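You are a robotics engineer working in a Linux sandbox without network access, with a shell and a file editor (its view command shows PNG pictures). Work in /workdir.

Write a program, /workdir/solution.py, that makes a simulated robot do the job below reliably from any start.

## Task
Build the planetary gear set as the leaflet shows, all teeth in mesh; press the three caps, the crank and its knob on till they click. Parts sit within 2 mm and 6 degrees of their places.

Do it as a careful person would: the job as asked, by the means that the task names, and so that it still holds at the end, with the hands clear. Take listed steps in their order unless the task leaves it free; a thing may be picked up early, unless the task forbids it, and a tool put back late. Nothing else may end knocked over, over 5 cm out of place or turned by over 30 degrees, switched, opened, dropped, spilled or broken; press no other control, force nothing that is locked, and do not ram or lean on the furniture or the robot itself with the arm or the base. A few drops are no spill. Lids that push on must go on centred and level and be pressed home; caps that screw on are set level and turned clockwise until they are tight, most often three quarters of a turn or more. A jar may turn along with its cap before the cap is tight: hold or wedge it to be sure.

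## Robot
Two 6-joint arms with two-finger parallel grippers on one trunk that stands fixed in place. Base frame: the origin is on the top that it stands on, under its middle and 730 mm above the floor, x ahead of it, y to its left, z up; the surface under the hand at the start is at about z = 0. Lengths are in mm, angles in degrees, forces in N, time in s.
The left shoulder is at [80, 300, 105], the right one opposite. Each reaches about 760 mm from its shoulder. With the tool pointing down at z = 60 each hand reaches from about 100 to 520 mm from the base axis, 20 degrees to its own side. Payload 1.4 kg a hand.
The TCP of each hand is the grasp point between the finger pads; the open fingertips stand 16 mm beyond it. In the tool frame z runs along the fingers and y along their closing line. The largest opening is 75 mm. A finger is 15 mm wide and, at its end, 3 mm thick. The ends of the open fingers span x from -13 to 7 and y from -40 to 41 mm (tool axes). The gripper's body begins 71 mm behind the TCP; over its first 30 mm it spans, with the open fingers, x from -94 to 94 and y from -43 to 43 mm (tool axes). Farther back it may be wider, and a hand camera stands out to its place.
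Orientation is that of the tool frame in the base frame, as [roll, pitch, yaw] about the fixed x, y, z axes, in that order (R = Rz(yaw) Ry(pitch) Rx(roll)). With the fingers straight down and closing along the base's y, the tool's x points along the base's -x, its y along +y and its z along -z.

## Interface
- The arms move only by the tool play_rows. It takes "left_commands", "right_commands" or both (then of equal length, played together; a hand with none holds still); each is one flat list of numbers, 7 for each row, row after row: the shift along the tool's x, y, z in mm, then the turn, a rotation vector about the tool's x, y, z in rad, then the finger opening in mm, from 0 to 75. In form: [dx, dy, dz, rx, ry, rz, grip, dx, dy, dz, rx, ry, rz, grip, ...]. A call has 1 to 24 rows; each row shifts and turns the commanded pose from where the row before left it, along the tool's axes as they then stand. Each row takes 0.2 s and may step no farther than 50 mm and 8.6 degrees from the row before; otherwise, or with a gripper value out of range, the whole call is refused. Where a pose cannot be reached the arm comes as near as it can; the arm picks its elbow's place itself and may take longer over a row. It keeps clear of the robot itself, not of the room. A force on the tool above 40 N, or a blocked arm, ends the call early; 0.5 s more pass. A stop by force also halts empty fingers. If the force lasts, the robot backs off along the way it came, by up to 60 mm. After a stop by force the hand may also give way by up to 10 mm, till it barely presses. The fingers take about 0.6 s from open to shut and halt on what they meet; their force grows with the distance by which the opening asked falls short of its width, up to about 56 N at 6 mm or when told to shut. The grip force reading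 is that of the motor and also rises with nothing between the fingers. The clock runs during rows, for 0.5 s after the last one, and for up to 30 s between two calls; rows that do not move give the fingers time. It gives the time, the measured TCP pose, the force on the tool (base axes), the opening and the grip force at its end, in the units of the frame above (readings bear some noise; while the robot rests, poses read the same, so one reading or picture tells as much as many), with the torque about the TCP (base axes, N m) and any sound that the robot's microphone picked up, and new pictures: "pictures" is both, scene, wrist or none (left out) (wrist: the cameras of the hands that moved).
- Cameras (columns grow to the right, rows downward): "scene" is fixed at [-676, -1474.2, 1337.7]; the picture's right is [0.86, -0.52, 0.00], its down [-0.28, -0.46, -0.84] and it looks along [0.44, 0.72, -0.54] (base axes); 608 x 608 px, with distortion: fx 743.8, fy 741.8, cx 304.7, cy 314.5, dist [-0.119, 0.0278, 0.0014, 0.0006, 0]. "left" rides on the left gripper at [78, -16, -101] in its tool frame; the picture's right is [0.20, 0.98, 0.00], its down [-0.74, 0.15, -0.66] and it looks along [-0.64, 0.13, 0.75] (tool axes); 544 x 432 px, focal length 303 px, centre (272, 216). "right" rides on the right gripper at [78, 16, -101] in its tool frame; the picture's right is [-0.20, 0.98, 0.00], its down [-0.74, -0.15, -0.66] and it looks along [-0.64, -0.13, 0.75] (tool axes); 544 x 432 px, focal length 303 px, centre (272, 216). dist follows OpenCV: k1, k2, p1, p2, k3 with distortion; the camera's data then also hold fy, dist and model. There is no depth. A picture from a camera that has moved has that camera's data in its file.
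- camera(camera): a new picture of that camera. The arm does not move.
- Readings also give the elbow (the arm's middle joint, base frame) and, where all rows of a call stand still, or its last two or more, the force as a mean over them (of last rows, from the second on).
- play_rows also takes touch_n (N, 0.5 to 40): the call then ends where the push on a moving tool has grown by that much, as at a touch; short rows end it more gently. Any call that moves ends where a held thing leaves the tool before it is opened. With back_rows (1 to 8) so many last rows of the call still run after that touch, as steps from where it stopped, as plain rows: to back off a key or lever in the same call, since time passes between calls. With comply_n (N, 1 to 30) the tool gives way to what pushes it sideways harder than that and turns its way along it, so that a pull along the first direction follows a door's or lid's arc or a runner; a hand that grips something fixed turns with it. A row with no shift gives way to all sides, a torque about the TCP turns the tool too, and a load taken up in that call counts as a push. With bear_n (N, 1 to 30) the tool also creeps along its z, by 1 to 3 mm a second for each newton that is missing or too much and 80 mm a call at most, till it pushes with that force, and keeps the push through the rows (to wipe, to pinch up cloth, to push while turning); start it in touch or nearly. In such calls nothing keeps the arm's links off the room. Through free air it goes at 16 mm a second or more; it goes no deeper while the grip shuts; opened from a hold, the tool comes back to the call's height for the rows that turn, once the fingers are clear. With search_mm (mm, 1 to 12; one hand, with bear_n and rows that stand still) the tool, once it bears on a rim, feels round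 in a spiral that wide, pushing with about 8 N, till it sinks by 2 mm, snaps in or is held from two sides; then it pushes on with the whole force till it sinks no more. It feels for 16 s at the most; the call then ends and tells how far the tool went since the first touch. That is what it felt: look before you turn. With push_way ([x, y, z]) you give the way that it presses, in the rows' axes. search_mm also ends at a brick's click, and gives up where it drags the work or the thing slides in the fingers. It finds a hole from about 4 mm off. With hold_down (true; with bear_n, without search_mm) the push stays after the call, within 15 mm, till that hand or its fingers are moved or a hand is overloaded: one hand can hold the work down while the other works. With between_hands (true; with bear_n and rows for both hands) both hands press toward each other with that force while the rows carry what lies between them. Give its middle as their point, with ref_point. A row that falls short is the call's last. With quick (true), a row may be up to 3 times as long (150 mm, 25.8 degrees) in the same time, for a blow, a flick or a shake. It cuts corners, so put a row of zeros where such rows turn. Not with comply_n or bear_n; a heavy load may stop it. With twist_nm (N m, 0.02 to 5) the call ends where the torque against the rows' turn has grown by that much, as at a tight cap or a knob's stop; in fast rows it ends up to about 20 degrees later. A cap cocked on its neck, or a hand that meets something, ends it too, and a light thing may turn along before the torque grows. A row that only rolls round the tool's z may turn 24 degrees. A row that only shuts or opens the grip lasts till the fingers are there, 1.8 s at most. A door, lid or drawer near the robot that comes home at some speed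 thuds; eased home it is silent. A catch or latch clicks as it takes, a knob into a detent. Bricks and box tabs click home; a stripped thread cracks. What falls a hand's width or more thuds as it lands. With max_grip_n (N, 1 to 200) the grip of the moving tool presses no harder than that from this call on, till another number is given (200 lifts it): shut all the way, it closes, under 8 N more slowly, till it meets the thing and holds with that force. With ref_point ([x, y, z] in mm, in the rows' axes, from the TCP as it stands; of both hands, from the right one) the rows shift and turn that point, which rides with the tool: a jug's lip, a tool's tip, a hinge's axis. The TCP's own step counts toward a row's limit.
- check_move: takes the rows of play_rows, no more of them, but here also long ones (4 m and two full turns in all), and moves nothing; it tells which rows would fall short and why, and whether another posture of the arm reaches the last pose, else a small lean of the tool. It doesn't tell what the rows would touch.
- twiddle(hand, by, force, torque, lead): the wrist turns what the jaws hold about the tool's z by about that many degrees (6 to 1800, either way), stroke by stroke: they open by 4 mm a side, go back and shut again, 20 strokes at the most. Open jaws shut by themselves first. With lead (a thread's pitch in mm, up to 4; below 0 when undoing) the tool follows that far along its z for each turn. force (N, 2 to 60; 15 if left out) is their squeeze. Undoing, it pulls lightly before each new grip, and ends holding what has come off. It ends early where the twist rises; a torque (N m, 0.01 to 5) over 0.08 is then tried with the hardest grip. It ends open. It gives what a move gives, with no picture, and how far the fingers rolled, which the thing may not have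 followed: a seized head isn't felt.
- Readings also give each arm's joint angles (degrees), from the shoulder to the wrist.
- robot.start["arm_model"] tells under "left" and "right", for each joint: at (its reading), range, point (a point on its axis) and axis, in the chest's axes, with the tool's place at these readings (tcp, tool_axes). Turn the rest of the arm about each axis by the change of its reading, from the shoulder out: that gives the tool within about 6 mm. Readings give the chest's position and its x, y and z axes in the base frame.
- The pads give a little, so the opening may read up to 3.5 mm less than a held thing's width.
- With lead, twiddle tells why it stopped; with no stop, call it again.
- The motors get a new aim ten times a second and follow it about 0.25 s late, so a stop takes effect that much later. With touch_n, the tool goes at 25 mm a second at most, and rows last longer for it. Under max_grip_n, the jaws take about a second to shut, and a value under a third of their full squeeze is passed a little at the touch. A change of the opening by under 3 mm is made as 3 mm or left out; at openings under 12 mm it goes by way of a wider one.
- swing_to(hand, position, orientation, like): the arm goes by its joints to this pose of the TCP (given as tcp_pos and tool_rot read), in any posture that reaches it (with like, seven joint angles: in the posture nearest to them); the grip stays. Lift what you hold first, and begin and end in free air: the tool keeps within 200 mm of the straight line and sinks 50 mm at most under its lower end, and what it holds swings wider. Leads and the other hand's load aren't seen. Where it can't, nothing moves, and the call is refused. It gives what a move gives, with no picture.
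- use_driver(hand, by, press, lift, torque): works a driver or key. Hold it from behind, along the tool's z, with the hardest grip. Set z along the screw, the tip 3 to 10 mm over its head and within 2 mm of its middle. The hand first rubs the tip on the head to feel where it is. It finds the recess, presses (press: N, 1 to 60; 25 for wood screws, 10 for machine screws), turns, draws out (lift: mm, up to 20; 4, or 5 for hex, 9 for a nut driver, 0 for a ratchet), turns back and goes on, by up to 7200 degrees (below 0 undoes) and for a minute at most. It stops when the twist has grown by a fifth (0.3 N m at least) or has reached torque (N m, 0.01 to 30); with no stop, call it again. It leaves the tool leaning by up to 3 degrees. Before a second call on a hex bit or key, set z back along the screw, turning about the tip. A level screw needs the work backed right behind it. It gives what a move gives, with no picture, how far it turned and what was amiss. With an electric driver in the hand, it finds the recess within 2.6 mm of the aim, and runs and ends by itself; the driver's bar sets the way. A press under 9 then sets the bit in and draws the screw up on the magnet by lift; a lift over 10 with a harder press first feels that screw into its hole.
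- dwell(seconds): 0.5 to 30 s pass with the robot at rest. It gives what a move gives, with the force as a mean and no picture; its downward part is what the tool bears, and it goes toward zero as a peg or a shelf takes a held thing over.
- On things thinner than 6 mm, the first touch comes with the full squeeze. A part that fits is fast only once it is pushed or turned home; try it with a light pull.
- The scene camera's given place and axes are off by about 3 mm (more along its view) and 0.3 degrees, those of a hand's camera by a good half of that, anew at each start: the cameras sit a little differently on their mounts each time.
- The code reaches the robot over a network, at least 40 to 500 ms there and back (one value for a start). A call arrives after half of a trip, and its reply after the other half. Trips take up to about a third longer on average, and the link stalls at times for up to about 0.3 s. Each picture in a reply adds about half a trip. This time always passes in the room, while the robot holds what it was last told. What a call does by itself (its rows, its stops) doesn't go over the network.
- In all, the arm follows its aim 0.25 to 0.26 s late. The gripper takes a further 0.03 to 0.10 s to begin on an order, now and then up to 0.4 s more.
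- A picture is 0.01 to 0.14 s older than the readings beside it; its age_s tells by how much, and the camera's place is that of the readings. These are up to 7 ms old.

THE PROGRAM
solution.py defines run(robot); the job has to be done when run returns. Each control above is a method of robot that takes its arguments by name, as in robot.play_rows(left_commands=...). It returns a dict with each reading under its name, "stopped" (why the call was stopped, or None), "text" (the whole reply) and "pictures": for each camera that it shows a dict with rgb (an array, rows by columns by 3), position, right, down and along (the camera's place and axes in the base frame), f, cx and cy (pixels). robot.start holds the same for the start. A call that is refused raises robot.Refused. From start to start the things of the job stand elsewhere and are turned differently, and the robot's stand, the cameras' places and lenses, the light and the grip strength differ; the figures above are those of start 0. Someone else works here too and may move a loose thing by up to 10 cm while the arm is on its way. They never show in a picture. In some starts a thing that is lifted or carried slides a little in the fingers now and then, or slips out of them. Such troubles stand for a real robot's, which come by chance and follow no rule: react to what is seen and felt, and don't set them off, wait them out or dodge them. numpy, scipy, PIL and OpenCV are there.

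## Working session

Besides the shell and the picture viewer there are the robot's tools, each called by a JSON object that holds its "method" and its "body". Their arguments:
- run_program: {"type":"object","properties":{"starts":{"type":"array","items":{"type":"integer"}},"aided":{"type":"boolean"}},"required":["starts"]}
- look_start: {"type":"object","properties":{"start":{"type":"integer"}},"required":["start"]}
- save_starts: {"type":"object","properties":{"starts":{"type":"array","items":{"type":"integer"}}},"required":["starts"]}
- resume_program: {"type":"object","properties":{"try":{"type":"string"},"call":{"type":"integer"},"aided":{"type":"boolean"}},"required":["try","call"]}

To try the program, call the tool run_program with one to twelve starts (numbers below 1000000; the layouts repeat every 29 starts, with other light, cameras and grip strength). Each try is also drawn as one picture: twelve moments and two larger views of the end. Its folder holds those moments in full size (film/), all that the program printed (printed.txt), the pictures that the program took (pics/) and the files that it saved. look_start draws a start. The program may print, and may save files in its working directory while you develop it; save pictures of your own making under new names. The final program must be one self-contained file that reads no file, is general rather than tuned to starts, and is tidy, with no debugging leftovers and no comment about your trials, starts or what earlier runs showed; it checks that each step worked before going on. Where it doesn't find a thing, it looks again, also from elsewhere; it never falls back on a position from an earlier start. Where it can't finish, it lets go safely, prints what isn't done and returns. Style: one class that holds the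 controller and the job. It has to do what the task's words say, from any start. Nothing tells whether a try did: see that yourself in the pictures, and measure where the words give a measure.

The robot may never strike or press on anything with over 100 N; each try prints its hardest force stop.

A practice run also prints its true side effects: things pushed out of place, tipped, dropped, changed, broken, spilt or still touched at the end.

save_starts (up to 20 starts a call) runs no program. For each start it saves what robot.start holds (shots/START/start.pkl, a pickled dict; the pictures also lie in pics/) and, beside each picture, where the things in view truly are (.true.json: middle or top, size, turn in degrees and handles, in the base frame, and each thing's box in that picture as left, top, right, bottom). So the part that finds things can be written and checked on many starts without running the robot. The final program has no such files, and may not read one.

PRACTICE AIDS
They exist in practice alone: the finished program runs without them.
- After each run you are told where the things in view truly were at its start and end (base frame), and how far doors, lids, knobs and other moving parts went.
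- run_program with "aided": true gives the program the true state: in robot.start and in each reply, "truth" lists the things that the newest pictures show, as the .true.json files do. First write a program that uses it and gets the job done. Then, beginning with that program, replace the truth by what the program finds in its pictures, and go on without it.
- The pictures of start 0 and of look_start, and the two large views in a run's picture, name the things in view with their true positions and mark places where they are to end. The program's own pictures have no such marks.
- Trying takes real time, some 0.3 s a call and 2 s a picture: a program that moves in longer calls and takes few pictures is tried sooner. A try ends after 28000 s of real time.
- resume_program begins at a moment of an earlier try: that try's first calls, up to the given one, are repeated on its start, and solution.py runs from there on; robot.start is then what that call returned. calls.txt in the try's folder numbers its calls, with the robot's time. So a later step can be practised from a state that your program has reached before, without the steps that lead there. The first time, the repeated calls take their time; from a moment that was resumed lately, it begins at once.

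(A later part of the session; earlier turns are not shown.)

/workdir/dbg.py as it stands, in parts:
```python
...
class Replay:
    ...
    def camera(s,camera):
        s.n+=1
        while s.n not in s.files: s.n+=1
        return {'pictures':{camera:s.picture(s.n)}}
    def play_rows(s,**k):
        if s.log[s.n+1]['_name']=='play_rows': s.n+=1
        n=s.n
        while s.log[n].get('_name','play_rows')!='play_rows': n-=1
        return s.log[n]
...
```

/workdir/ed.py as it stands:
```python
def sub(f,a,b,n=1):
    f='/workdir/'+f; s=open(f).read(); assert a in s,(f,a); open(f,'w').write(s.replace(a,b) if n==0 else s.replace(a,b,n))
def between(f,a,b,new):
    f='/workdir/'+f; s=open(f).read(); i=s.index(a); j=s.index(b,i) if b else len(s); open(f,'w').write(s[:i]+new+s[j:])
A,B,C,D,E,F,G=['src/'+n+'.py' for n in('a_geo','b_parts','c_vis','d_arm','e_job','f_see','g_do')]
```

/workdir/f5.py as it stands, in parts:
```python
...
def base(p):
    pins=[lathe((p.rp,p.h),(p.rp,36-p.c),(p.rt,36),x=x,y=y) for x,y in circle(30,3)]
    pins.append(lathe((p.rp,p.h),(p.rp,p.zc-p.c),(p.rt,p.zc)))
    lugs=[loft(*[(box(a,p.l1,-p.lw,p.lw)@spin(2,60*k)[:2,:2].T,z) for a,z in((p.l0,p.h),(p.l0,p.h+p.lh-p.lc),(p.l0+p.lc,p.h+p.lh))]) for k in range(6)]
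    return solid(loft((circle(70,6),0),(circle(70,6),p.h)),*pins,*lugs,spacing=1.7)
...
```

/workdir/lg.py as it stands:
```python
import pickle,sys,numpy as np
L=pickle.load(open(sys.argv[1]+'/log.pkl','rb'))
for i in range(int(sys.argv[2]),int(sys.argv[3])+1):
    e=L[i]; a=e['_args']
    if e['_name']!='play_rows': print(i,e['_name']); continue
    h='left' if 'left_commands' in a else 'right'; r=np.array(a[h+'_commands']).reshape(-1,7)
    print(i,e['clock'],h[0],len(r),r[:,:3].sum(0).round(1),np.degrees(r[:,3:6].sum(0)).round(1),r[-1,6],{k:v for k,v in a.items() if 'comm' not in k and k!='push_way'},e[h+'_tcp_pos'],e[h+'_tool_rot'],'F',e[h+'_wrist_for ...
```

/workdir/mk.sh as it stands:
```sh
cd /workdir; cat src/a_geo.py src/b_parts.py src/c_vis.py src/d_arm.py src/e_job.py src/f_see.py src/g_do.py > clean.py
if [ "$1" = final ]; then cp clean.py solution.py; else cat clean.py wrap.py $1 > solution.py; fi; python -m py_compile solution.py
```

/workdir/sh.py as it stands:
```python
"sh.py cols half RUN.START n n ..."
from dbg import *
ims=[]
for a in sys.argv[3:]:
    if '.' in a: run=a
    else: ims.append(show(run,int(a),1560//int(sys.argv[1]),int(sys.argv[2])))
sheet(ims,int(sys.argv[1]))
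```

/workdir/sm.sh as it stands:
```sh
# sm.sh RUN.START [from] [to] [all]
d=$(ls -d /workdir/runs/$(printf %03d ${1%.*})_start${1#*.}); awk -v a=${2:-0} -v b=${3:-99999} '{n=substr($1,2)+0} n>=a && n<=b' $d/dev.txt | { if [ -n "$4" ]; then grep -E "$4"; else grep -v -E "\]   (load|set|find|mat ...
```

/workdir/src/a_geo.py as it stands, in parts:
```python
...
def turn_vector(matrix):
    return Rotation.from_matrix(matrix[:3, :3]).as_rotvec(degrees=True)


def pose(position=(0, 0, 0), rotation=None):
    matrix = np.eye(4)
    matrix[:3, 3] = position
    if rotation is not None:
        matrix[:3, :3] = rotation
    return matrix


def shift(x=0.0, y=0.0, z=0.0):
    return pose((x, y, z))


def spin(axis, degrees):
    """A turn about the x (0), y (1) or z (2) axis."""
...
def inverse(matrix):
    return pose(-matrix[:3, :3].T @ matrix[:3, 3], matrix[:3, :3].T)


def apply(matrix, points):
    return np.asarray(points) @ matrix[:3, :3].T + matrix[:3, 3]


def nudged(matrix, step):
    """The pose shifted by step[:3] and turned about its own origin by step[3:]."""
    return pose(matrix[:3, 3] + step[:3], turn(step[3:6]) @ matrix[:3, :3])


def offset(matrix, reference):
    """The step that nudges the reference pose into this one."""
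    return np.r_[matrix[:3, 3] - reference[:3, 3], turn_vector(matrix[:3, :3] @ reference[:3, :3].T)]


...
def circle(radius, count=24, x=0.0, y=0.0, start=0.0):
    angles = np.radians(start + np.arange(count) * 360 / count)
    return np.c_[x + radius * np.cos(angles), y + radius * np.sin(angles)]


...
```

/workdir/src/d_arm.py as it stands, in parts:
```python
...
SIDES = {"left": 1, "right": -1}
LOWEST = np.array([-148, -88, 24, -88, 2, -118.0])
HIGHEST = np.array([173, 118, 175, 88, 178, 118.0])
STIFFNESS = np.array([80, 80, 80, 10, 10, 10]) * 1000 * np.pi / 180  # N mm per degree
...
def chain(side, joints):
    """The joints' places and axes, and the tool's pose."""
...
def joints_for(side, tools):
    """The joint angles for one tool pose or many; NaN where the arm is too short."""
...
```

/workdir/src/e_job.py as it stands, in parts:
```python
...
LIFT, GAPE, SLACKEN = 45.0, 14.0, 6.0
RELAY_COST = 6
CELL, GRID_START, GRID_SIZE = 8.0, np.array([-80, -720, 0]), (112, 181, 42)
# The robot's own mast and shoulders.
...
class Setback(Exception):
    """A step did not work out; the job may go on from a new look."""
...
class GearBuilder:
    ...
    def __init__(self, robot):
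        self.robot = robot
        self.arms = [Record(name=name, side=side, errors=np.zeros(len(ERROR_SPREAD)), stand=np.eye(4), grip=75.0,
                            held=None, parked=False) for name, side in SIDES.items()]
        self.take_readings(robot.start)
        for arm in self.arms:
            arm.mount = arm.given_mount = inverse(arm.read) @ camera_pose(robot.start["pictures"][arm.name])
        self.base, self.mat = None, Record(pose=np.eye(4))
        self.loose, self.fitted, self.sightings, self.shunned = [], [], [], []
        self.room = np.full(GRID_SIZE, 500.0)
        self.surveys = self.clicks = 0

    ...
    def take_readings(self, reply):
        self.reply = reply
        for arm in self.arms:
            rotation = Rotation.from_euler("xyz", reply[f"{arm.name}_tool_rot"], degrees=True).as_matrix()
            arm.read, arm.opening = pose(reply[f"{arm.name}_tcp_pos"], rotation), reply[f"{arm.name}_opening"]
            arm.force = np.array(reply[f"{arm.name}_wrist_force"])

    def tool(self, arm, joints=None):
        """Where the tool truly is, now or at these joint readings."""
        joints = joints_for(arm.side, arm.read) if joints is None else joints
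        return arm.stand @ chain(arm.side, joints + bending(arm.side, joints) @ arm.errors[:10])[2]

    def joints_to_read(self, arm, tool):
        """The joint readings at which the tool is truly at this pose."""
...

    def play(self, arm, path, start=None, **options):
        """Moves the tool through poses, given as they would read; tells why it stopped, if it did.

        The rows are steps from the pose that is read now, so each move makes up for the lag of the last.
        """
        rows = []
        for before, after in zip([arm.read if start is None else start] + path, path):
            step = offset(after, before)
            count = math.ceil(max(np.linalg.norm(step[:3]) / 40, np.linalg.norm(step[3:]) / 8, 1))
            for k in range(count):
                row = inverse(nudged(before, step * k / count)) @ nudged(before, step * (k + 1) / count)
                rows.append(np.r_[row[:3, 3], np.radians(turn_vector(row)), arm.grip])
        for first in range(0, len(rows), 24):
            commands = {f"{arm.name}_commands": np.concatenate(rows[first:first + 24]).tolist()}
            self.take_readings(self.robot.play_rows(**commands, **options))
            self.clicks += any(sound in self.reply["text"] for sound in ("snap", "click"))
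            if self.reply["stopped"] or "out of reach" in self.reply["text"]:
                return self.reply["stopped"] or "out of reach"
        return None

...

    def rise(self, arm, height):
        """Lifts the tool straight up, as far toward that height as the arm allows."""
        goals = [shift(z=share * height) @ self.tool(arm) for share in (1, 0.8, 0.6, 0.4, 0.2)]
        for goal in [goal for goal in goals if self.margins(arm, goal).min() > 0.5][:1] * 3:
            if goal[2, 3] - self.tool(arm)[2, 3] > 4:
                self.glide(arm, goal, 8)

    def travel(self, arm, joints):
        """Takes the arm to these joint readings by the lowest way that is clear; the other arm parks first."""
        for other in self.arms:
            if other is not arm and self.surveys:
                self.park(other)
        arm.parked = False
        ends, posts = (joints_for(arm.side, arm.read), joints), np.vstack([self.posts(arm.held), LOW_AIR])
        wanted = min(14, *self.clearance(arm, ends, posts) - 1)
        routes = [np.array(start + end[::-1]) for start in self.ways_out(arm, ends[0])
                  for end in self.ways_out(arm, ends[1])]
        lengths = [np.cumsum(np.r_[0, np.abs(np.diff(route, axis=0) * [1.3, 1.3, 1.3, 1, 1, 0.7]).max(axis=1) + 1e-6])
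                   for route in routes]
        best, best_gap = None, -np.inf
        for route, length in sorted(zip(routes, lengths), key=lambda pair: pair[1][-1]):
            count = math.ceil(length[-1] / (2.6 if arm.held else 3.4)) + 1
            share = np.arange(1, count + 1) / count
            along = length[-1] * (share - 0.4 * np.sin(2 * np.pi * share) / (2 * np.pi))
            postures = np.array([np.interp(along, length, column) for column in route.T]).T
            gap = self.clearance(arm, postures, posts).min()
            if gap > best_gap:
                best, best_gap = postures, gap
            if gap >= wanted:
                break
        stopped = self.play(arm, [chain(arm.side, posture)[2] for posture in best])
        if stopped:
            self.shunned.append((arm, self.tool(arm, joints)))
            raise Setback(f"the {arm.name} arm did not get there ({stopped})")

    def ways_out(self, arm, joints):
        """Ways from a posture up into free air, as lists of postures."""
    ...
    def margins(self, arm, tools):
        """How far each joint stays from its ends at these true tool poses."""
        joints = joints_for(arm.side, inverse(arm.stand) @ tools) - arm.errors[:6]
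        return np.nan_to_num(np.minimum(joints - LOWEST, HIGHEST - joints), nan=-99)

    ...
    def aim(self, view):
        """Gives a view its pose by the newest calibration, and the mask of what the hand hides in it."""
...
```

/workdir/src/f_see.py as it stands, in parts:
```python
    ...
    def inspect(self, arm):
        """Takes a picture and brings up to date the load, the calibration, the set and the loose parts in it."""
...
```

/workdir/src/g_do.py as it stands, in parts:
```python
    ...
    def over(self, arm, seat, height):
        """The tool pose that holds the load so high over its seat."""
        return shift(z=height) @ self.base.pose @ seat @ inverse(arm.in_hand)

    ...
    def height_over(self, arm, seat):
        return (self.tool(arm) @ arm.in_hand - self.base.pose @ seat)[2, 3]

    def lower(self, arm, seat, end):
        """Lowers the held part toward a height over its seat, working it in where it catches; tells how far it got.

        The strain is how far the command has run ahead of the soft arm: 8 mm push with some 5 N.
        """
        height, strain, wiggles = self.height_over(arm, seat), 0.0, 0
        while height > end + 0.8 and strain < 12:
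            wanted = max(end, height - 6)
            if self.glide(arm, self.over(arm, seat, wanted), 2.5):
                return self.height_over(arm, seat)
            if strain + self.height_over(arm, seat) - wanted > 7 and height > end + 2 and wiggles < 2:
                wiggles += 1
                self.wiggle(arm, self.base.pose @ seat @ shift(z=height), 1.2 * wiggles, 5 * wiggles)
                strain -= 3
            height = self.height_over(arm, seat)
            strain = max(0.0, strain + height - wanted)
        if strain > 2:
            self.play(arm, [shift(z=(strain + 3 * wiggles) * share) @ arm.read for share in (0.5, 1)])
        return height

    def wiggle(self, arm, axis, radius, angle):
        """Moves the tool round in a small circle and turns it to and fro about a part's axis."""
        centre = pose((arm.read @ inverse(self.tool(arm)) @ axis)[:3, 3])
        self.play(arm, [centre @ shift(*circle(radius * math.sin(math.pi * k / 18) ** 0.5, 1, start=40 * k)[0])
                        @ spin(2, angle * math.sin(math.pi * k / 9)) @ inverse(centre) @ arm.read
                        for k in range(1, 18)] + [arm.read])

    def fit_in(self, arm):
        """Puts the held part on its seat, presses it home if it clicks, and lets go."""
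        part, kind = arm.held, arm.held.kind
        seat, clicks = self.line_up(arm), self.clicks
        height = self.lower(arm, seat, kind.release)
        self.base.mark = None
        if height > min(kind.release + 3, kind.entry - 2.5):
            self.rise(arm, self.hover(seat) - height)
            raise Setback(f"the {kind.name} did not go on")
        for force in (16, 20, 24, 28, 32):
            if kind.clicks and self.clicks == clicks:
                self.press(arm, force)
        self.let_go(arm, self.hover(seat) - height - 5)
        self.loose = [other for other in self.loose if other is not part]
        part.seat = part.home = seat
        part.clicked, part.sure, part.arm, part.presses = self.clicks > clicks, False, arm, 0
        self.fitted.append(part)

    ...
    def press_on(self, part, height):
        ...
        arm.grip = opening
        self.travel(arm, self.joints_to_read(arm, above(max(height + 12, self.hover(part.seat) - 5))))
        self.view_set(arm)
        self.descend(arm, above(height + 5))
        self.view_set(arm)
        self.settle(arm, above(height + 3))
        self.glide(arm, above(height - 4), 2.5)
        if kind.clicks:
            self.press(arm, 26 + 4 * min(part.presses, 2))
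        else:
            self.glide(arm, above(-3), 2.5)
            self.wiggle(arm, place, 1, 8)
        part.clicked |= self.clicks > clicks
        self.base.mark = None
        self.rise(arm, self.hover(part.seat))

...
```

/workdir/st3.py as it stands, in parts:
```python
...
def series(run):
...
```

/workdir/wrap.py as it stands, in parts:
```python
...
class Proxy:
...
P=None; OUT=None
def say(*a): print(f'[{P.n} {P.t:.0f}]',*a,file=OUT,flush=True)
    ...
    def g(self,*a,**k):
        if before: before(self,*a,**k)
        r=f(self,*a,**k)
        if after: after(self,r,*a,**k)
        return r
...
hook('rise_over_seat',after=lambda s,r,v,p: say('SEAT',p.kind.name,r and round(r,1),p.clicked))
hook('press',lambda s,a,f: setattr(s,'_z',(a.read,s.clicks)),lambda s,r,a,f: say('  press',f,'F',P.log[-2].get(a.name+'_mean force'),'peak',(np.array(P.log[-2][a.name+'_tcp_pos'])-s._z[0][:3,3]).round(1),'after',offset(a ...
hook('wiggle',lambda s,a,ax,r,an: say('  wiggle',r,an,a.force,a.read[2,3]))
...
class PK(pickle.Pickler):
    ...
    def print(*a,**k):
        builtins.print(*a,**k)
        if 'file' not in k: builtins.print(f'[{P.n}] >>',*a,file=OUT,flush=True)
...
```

View /workdir/v/a.png

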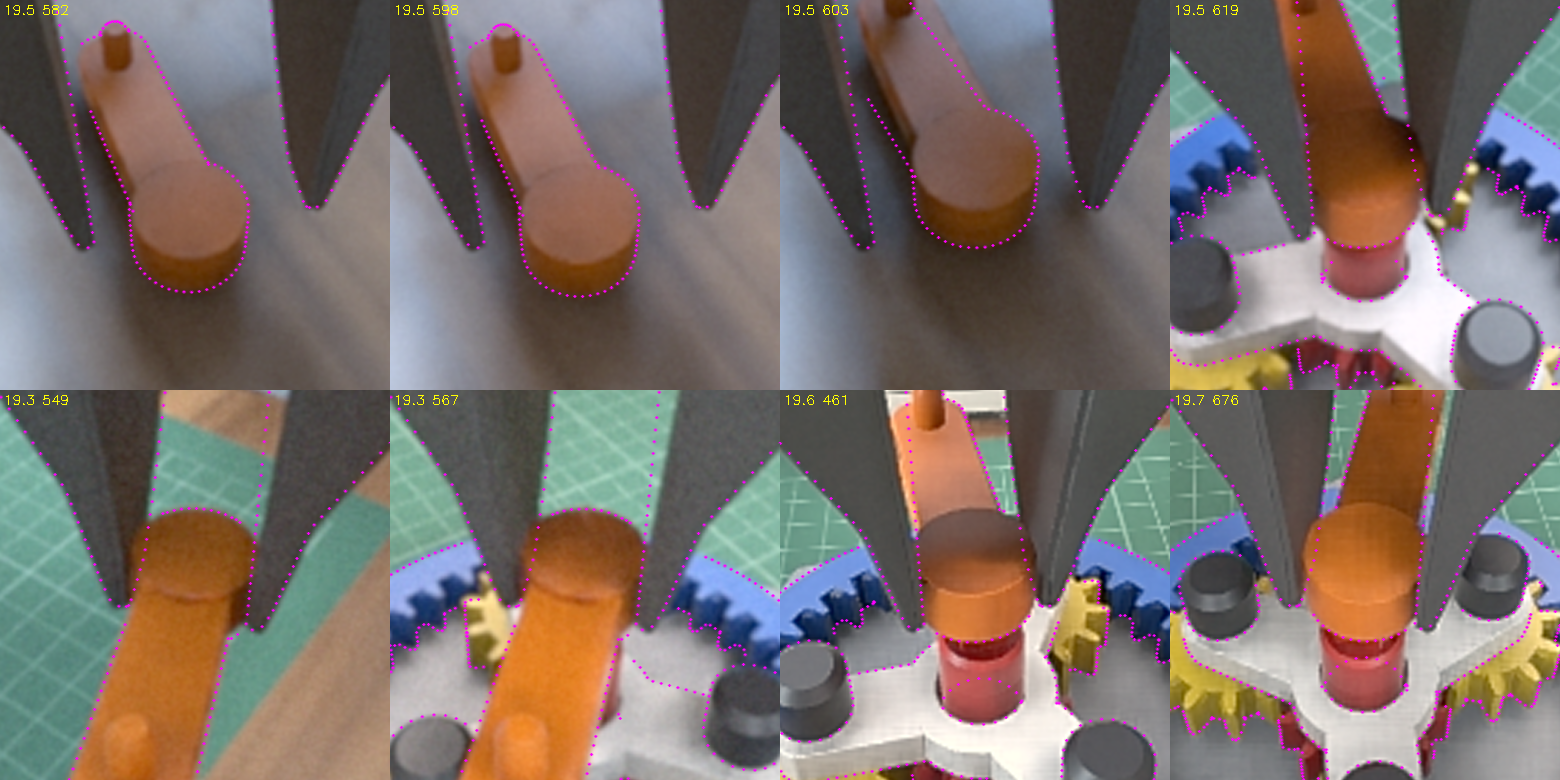

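```bash
cd /workdir && cat > x1.py <<'E'
RESUME='/workdir/runs/019_start3/look566.pkl'
def main(g):
    g.take_readings(P.start); arm=next(a for a in g.arms if a.held)
    seat=shift(z=41.5)@spin(2,35.1)
    def rep(t):
        g.inspect(arm); say(t,offset(g.tool(arm)@arm.in_hand,g.base.pose@seat),arm.force)
    rep('stuck')
    P.camera(camera='scene')
E
sh mk.sh x1.py;  python lg.py runs/019_start3 574 588 | cut -c1-170
```

```text
574 725.9 l 1 [ 0.1 -0.   0.4] [-0.1 -0.   0.2] 0.0 {} [400.7, 73.2, 70.7] [-179.6, 11.0, 46.5] F [-1.0, 1.3, -0.5] 18.6 56.2  
575 727.1 l 3 [ 1.  -0.3  5.9] [-0.3 -0.   0.3] 0.0 {} [401.1, 72.4, 67.7] [179.6, 10.8, 46.0] F [6.1, -2.3, 2.9] 18.6 56.3  
576 728.4 l 3 [ 1.3 -1.1  5.9] [ 0.4 -0.2 -0.1] 0.0 {} [401.8, 74.1, 67.0] [179.2, 10.9, 46.1] F [-2.5, 1.4, 4.7] 18.6 55.4  
577 732.6 l 18 [-0.1  0.   0. ] [-0. -0.  0.] 0.0 {} [400.6, 73.5, 62.1] [179.7, 10.7, 45.6] F [0.6, -1.2, 1.9] 18.6 56.2  
578 733.4 l 1 [ 0.1 -0.   2. ] [ 0.3 -0.3 -0.5] 0.0 {} [400.8, 73.9, 61.7] [179.9, 10.9, 46.2] F [-3.9, 2.5, 1.2] 18.6 56.2  
579 734.3 l 1 [-0.4  0.1  1.7] [ 0.2 -0.1  0. ] 0.0 {} [400.8, 73.3, 61.8] [179.8, 10.9, 46.2] F [1.2, -0.7, 3.8] 18.6 56.8  
580 735.2 l 1 [ 0.  -0.3  1.7] [ 0.3 -0.1  0. ] 0.0 {} [401.2, 73.8, 61.4] [-179.9, 10.9, 46.4] F [-4.8, 3.7, 1.3] 18.6 55.8  
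581 736.0 l 1 [-0.7 -0.2  1.4] [ 0.  -0.1  0.2] 0.0 {} [400.4, 72.5, 61.7] [179.8, 10.9, 46.2] F [3.0, -2.1, 5.6] 18.6 56.3  
582 736.9 l 1 [ 0.8 -0.6  1.4] [ 0.3 -0.1  0. ] 0.0 {} [401.0, 73.0, 61.5] [179.9, 10.9, 46.0] F [-1.7, 1.1, 3.6] 18.6 56.1  
583 737.7 l 1 [ 0.  -0.6  1.4] [ 0.1 -0.1 -0.1] 0.0 {} [400.8, 72.6, 61.7] [179.9, 10.9, 46.1] F [2.9, -1.5, 6.0] 18.6 55.6  
584 738.5 l 1 [ 0.5 -0.8  1.5] [ 0.2 -0.1 -0. ] 0.0 {} [401.6, 73.8, 61.2] [179.9, 10.9, 46.2] F [-0.8, 0.5, 5.3] 18.6 55.9  
585 739.4 l 1 [-1.  -0.5  1.3] [ 0.2 -0.1  0. ] 0.0 {} [400.6, 72.3, 61.1] [179.8, 10.9, 46.0] F [1.6, 0.2, 8.0] 18.6 55.9  
586 740.3 l 1 [ 0.7 -0.8  0.8] [ 0.2 -0.1 -0.1] 0.0 {} [400.8, 73.4, 61.2] [179.7, 10.9, 46.1] F [2.8, -1.3, 6.8] 18.6 55.8  
587 741.4 l 2 [ -2.9   0.1 -15.1] [0. 0. 0.] 0.0 {} [397.5, 75.3, 67.4] [-179.0, 11.5, 46.4] F [-4.2, 1.7, 1.4] 18.6 56.1  
588 744.0 l 10 [  4.7 -13.6  44.1] [ 6.8 -1.8 -1.4] 0.0 {} [397.2, 74.6, 65.0] [-178.5, 11.6, 46.4] F [-1.1, -0.6, 18.3] 18.6 55.9  
```

{"method": "resume_program", "body": {"try": "019_start3", "call": 576}}

```text
start 3: the program ran to its end; ended at 729 s after 2 calls; force stops 0; side effects: pg crank is still touched; picture: runs/020_start3/film.png
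truly, at the start (base frame, mm): gear base middle [401.0, 70.0, 18.0], turned -81.0 degrees; ring gear middle [433.0, 229.0, 6.0], turned -87.0 degrees; planet gear middle [333.0, -41.0, 6.0], turned -138.0 degrees; planet gear middle [398.0, -196.0, 6.0], turned 162.0 degrees; planet gear middle [335.0, -111.0, 6.0], turned -157.0 degrees; sun gear middle [185.0, -93.0, 21.0], turned 114.0 degrees; planet carrier middle [418.0, -69.0, 4.0], turned 126.0 degrees; pin cap middle [295.0, -214.0, 6.0], turned -144.0 degrees; pin cap middle [476.0, -154.0, 6.0], turned -86.0 degrees; pin cap middle [390.0, -142.0, 6.0], turned 164.0 degrees; crank arm middle [258.0, -121.0, 9.0], turned 113.0 degrees; crank knob middle [277.0, 123.0, 7.0], turned 152.0 degrees; vise head middle [390.0, -305.0, 23.0], turned -98.0 degrees; square stem middle [485.0, -330.0, 60.0], turned -90.0 degrees; brass sleeve middle [400.0, -375.0, 18.0], turned -82.0 degrees; rotary crank middle [317.0, -319.0, 12.0], turned -80.0 degrees
truly, at the end (base frame, mm): gear base middle [401.0, 70.0, 18.0], turned -81.0 degrees; ring gear middle [401.0, 70.0, 15.0], turned -133.0 degrees; planet gear middle [390.0, 42.0, 15.0], turned 80.0 degrees; planet gear middle [430.0, 74.0, 15.0], turned 139.0 degrees; planet gear middle [382.0, 93.0, 15.0], turned -41.0 degrees; sun gear middle [400.0, 70.0, 30.0], turned -47.0 degrees; planet carrier middle [398.0, 64.0, 25.0], turned 159.0 degrees; pin cap middle [430.0, 74.0, 36.0], turned 131.0 degrees; pin cap middle [382.0, 93.0, 36.0], turned -44.0 degrees; pin cap middle [390.0, 42.0, 36.0], turned -81.0 degrees; crank arm middle [414.0, 84.0, 59.0], turned 44.0 degrees; crank knob middle [277.0, 123.0, 7.0], turned 152.0 degrees; knurled nut middle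 [320.0, -400.0, 7.0], turned 90.0 degrees; jaw shaft middle [305.0, -530.0, 24.0], turned 90.0 degrees; rotary crank middle [317.0, -319.0, 12.0], turned -80.0 degrees; brass sleeve middle [400.0, -375.0, 18.0], turned -82.0 degrees
```

```bash
cd /workdir && cat > st4.py <<'E'
from st3 import *
np.set_printoptions(precision=2,suppress=True,linewidth=200,sign=' ',floatmode='fixed')
S=[]
for r in glob.glob('runs/01[79]_start*'):
    T=series(r)
    for h in SIDES:
        U=[s for s in T if s.h==h and s.F[2]<4]
        if not U: continue
        m=np.median([s.e for s in U],axis=0)
        for s in U: s.e=s.e-m; s.e0=s.e0-m
        S+=[s for s in U if np.abs(s.e).max()<1.3 and np.abs(s.e0).max()<1.3]
        print(r,h,len(U),m)
for j in range(6):
  for lo,hi,n in ((0,.08,1),(.08,.2,1),(.2,.5,1),(.5,2,1),(0,.2,3),(.2,1,3),(1,9,3)):
    U=[s for s in S if (s.n==1 if n==1 else 2<=s.n<=6) and lo<=abs(s.js[-1][j]-s.js[0][j])<hi]
    if len(U)<25: continue
    d=np.array([s.js[-1][j]-s.js[0][j] for s in U]); e0=np.array([s.e0[j] for s in U]); e=np.array([s.e[j] for s in U])
    A=np.c_[d,e0] if hi<9 else np.c_[np.sign(d),e0]; c=np.linalg.lstsq(A,e,rcond=None)[0]
    print('J',j+1,(lo,hi),n,len(U),'e= d,e0',c,'res %.2f'%np.std(e-A@c),'sd e %.2f, e-e0 %.2f'%(e.std(),(e-e0).std()))
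E
python st4.py
```

```text
runs/019_start5 left 53 [ 0.00  0.03 -0.04  0.06 -0.14 -0.06]
runs/019_start5 right 92 [ 0.03  0.07 -0.25  0.22  0.02  0.10]
runs/019_start6 left 61 [-0.12  0.11 -0.08  0.05 -0.00 -0.09]
runs/019_start6 right 363 [ 0.02 -0.28  0.46 -0.13  0.01 -0.04]
runs/017_start7 left 46 [-0.08  0.05 -0.05  0.14  0.13 -0.04]
runs/017_start7 right 6 [ 0.00 -0.15  0.17 -0.16 -0.01 -0.06]
runs/019_start7 left 485 [ 0.07 -0.13  0.15 -0.11  0.22  0.11]
runs/019_start7 right 148 [ 0.00 -0.05  0.03 -0.11  0.03 -0.11]
runs/017_start6 left 90 [-0.03  0.07 -0.12  0.21 -0.06 -0.01]
runs/017_start6 right 204 [-0.12 -0.05  0.26 -0.22  0.08 -0.11]
runs/017_start3 left 118 [ 0.15 -0.14  0.20 -0.02  0.04  0.16]
runs/017_start3 right 21 [-0.04  0.03 -0.29  0.17 -0.02  0.03]
runs/017_start5 left 56 [-0.06 -0.10  0.05  0.04 -0.11  0.02]
runs/017_start5 right 60 [ 0.09  0.22 -0.19  0.13 -0.07  0.08]
runs/019_start3 left 205 [ 0.02  0.02 -0.09  0.06 -0.02  0.09]
runs/019_start3 right 151 [-0.02  0.14 -0.60  0.46 -0.03 -0.06]
J 1 (0, 0.08) 1 877 e= d,e0 [-0.03  0.75] res 0.08 sd e 0.12, e-e0 0.08
J 1 (0.08, 0.2) 1 270 e= d,e0 [-0.28  0.61] res 0.09 sd e 0.14, e-e0 0.10
J 1 (0.2, 0.5) 1 63 e= d,e0 [-0.20  0.56] res 0.11 sd e 0.17, e-e0 0.13
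J 1 (0, 0.2) 3 496 e= d,e0 [-0.20  0.71] res 0.08 sd e 0.13, e-e0 0.09
J 2 (0, 0.08) 1 586 e= d,e0 [-0.52  0.84] res 0.10 sd e 0.23, e-e0 0.11
J 2 (0.08, 0.2) 1 362 e= d,e0 [-0.58  0.74] res 0.14 sd e 0.29, e-e0 0.16
J 2 (0.2, 0.5) 1 200 e= d,e0 [-0.43  0.57] res 0.19 sd e 0.35, e-e0 0.23
J 2 (0.5, 2) 1 70 e= d,e0 [-0.30  0.30] res 0.21 sd e 0.37, e-e0 0.28
J 2 (0, 0.2) 3 143 e= d,e0 [-0.52  0.56] res 0.16 sd e 0.24, e-e0 0.22
J 2 (0.2, 1) 3 272 e= d,e0 [-0.27  0.50] res 0.21 sd e 0.30, e-e0 0.28
J 2 (1, 9) 3 121 e= d,e0 [-0.25  0.23] res 0.21 sd e 0.33, e-e0 0.34
J 3 (0, 0.08) 1 421 e= d,e0 [-0.11  0.68] res 0.19 sd e 0.27, e-e0 0.21
J 3 (0.08, 0.2) 1 337 e= d,e0 [-0.28  0.65] res 0.22 sd e 0.31, e-e0 0.24
J 3 (0.2, 0.5) 1 294 e= d,e0 [-0.22  0.59] res 0.27 sd e 0.38, e-e0 0.30
J 3 (0.5, 2) 1 164 e= d,e0 [-0.02  0.43] res 0.33 sd e 0.38, e-e0 0.40
J 3 (0.2, 1) 3 96 e= d,e0 [-0.16  0.49] res 0.27 sd e 0.33, e-e0 0.33
J 3 (1, 9) 3 426 e= d,e0 [-0.17  0.34] res 0.29 sd e 0.37, e-e0 0.40
J 4 (0, 0.08) 1 479 e= d,e0 [-0.19  0.64] res 0.18 sd e 0.24, e-e0 0.20
J 4 (0.08, 0.2) 1 332 e= d,e0 [-0.22  0.61] res 0.20 sd e 0.28, e-e0 0.23
J 4 (0.2, 0.5) 1 264 e= d,e0 [-0.22  0.51] res 0.25 sd e 0.33, e-e0 0.28
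J 4 (0.5, 2) 1 139 e= d,e0 [-0.06  0.37] res 0.25 sd e 0.30, e-e0 0.31
J 4 (0.2, 1) 3 77 e= d,e0 [-0.11  0.51] res 0.24 sd e 0.30, e-e0 0.29
J 4 (1, 9) 3 388 e= d,e0 [-0.15  0.26] res 0.25 sd e 0.30, e-e0 0.35
J 5 (0, 0.08) 1 767 e= d,e0 [-0.35  0.74] res 0.09 sd e 0.16, e-e0 0.10
J 5 (0.08, 0.2) 1 326 e= d,e0 [-0.49  0.41] res 0.13 sd e 0.18, e-e0 0.16
J 5 (0.2, 0.5) 1 117 e= d,e0 [-0.28  0.66] res 0.14 sd e 0.25, e-e0 0.16
J 5 (0, 0.2) 3 471 e= d,e0 [-0.41  0.65] res 0.09 sd e 0.15, e-e0 0.11
J 5 (0.2, 1) 3 63 e= d,e0 [-0.44  0.35] res 0.12 sd e 0.20, e-e0 0.17
J 6 (0, 0.08) 1 654 e= d,e0 [-0.48  0.69] res 0.11 sd e 0.16, e-e0 0.12
J 6 (0.08, 0.2) 1 358 e= d,e0 [-0.32  0.59] res 0.14 sd e 0.20, e-e0 0.16
J 6 (0.2, 0.5) 1 171 e= d,e0 [-0.29  0.32] res 0.16 sd e 0.21, e-e0 0.21
J 6 (0.5, 2) 1 33 e= d,e0 [-0.09  0.50] res 0.14 sd e 0.23, e-e0 0.18
J 6 (0, 0.2) 3 438 e= d,e0 [-0.23  0.63] res 0.12 sd e 0.17, e-e0 0.13
J 6 (0.2, 1) 3 75 e= d,e0 [-0.26  0.49] res 0.18 sd e 0.25, e-e0 0.21
```

```bash
cd /workdir && cat > e1.py <<'E'
exec(open('ed.py').read())
between(E,'    def play(self','    def rise(self','''    def play(self, arm, path):
        """Moves the arm's aim through poses, given as they would read; tells why it stopped, if it did."""
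        rows = []
        for before, after in zip([arm.aim] + path, path):
            step = offset(after, before)
            count = math.ceil(max(np.linalg.norm(step[:3]) / 40, np.linalg.norm(step[3:]) / 8, 1))
            for k in range(count):
                row = inverse(nudged(before, step * k / count)) @ nudged(before, step * (k + 1) / count)
                rows.append(np.r_[row[:3, 3], np.radians(turn_vector(row)), arm.grip])
        arm.aim = path[-1]
        for first in range(0, len(rows), 24):
            commands = {f"{arm.name}_commands": np.concatenate(rows[first:first + 24]).tolist()}
            self.take_readings(self.robot.play_rows(**commands))
            self.clicks += any(sound in self.reply["text"] for sound in ("snap", "click"))
            if self.reply["stopped"] or "out of reach" in self.reply["text"]:
                arm.aim = arm.read
                return self.reply["stopped"] or "out of reach"
        return None

    @staticmethod
    def learn_sag(arm, share):
        """In free air: takes a share of the arm's lag to be lasting, so that the aim is where it comes to rest."""
        arm.aim = nudged(arm.aim, share * offset(arm.read, arm.aim))

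    def glide(self, arm, tool, stride=10.0, lasting=0.0):
        """Moves the tool straight to a true pose, allowing for the share of the present lag that will last."""
        goal = chain(arm.side, self.joints_to_read(arm, tool))[2]
        step = offset(nudged(goal, lasting * offset(arm.aim, arm.read)), arm.aim)
        count = math.ceil(max(np.linalg.norm(step[:3]) / stride, np.linalg.norm(step[3:]) / 4, 1))
        return self.play(arm, [nudged(arm.aim, step * (k + 1) / count) for k in range(count)])

    def settle(self, arm, tool, tolerance=0.5):
        """Corrects the lag of the soft joints until the tool is at a true pose."""
        for _ in range(14):
            step = offset(tool, self.tool(arm))
            if math.hypot(*step[:2]) < tolerance and abs(step[2]) < 2 * tolerance and np.linalg.norm(step[3:]) < 0.6:
                return
            if self.glide(arm, tool, lasting=0.6) or math.dist(arm.aim[:3, 3], arm.read[:3, 3]) > 11:
                self.glide(arm, shift(z=5) @ self.tool(arm))
                raise Setback(f"something is in the way of the {arm.name} hand")
            self.learn_sag(arm, 0.12)

    def set_grip(self, arm, opening):
        arm.grip = float(np.clip(opening, 0, 75))
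        self.play(arm, [arm.aim])

    def press(self, arm, force):
        """Pushes straight down with the fingertips and eases off again; the soft joints are the spring."""
        joints = joints_for(arm.side, arm.read)
        places, axes, tool = chain(arm.side, joints)
        torques = -force * np.cross(axes, apply(tool, [0, 0, 13]) - places)[:, 2]
        strain = np.clip(joints + 1.06 * torques / STIFFNESS, LOWEST + 1, HIGHEST - 1) - joints
        path = [chain(arm.side, joints + share * strain)[2] for share in np.linspace(0.2, 1, int(force / 2.5))]
        if not self.play(arm, path + path[-1:] * 3):
            self.play(arm, path[-2::-2] + path[:1])
            self.play(arm, [arm.read])

''')
sub(E,'''            arm.mount = arm.given_mount''','''            arm.aim = arm.read
            arm.mount = arm.given_mount''')
sub(E,'''            raise Setback(f"the {arm.name} arm did not get there ({stopped})")
''','''            raise Setback(f"the {arm.name} arm did not get there ({stopped})")
        self.learn_sag(arm, 0.3)
''')
sub(E,'''        for goal in [goal for goal in goals if self.margins(arm, goal).min() > 0.5][:1] * 3:
            if goal[2, 3] - self.tool(arm)[2, 3] > 4:
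                self.glide(arm, goal, 8)''','''        for goal in goals:
            if self.margins(arm, goal).min() > 1:
                self.glide(arm, goal, 8, SIDEWAYS)
                return''')
sub(E,'RELAY_COST = 6','RELAY_COST = 6\nSIDEWAYS = np.array([0.5, 0.5, 0, 0.5, 0.5, 0.5])')
between(G,'    def lower(self','    def fit_in','''    def lower(self, arm, seat, end):
        """Lowers the held part toward a height over its seat, working it in where it catches; tells how far it got.

        The aim runs 7 mm ahead of the soft arm at most, which pushes with some 5 N.
        """
        kind, height, wiggles, stalls = arm.held.kind, self.height_over(arm, seat), 0, 0
        while height > end + 1 and stalls < 2:
            stopped = self.glide(arm, self.over(arm, seat, max(end - 2 * stalls - 1, height - 7)), 2.5, SIDEWAYS)
            stalls = stalls + 1 if self.height_over(arm, seat) > height - 1.5 else 0
            height = self.height_over(arm, seat)
            if stalls and not stopped and height > end + (3 if kind.clicks else 1.5) and wiggles < 3:
                wiggles, stalls = wiggles + 1, 0
                self.wiggle(arm, self.base.pose @ seat @ shift(z=height), 0.4 + 0.8 * wiggles, 3.5 * wiggles)
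                height = self.height_over(arm, seat)
        self.play(arm, [nudged(arm.read, offset(arm.aim, arm.read) / 4)])
        return height

    def wiggle(self, arm, axis, radius, angle):
        """Moves the tool round in a small circle and turns it to and fro about a part's axis."""
        centre = pose((arm.read @ inverse(self.tool(arm)) @ axis)[:3, 3])
        self.play(arm, [centre @ shift(*circle(radius * math.sin(math.pi * k / 18) ** 0.5, 1, start=40 * k)[0])
                        @ spin(2, angle * math.sin(math.pi * k / 9)) @ inverse(centre) @ arm.aim
                        for k in range(1, 18)] + [arm.aim])

''')
sub(G,'''        for force in (16, 20, 24, 28, 32):''','''        for force in (20, 28):''')
sub(G,'''            self.press(arm, 26 + 4 * min(part.presses, 2))''','''            self.press(arm, 28)''')
sub('wrap.py',"P.log[-2]","P.log[-3]",0)
E
python e1.py; sh mk.sh; W=130 sh sm.sh 19.5 572 645 "find|load"; sh sm.sh 19.5 28 470 ">>|PLAN"; python sh.py 4 70 19.6 497 505 513 546 19.7 705 720 735 745
```

```text
[575 927]   find (131.6,-42.8 h79.8) moved 1.8 
[582 935]   find (131.8,-42.9 h79.7) moved 0.2 
[585 938]   find (131.8,-43.2 h99.8) moved 12.0 
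[588 943]   find (132.2,-42.5 h79.8) moved 12.0 
[598 954]   find (132.1,-42.9 h80.0) moved 0.5 
[603 959]   find (132.6,-42.9 h86.2) moved 3.7 
[611 968]   load [-1.3  -0.24 -0.03  0.03  0.9  -5.01] 0.66/21  
[614 976]   load [-0.22  0.51  0.16  0.2  -0.29 10.58] 1.00/39  
[619 982]   load [ 0.25  0.11 -0.06 -0.17 -0.25  0.04] 0.92/35  
[635 1007]   load [ 0.1   0.12 -0.02 -0.19  0.26  0.15] 1.00/38  
[638 1010]   load [-0.03 -0.05 -0.    0.07 -0.24 -0.18] 0.95/37  
[28 53] PLAN ring (380.7,261.8 h1.5) left (430,266,18 yaw97 pitch-0)
[80 135] PLAN (416.7,-150.3 h22.1) right (416,-151,20 yaw37 pitch-0)
[120 195] PLAN (276.5,-61.9 h11.7) right (276,-62,20 yaw27 pitch-0)
[163 250] PLAN (218.1,-186.2 h1.7) right (216,-187,19 yaw17 pitch5)
[184] >> Setback: a pose is beyond the right arm
[190] >> Setback: something is in the way of the right hand
[195] >> Setback: something is in the way of the right hand
[201] >> Setback: a pose is beyond the right arm
[206] >> Setback: something is in the way of the right hand
[231 342] PLAN sun (203.2,-31.6 h64.2) right (202,-34,32 yaw64 pitch-0)
[262 386] PLAN carrier (251.2,207.8 h37.6) left (230,216,17 yaw-22 pitch-10)
[309 456] PLAN pin cap (273.8,27.1 h18.5) left (272,27,18 yaw19 pitch-0)
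[362 529] PLAN pin cap (237.0,113.7 h-4.9) right (235,114,18 yaw-5 pitch-0)
[375] >> Setback: the pin cap is no longer there
[406 622] PLAN pin cap (237.4,113.4 h-1.2) right (236,113,18 yaw-1 pitch-0)
[419] >> Setback: the pin cap is no longer there
[450 719] PLAN pin cap (237.3,113.1 h-1.1) right (236,113,18 yaw-1 pitch-0)
```

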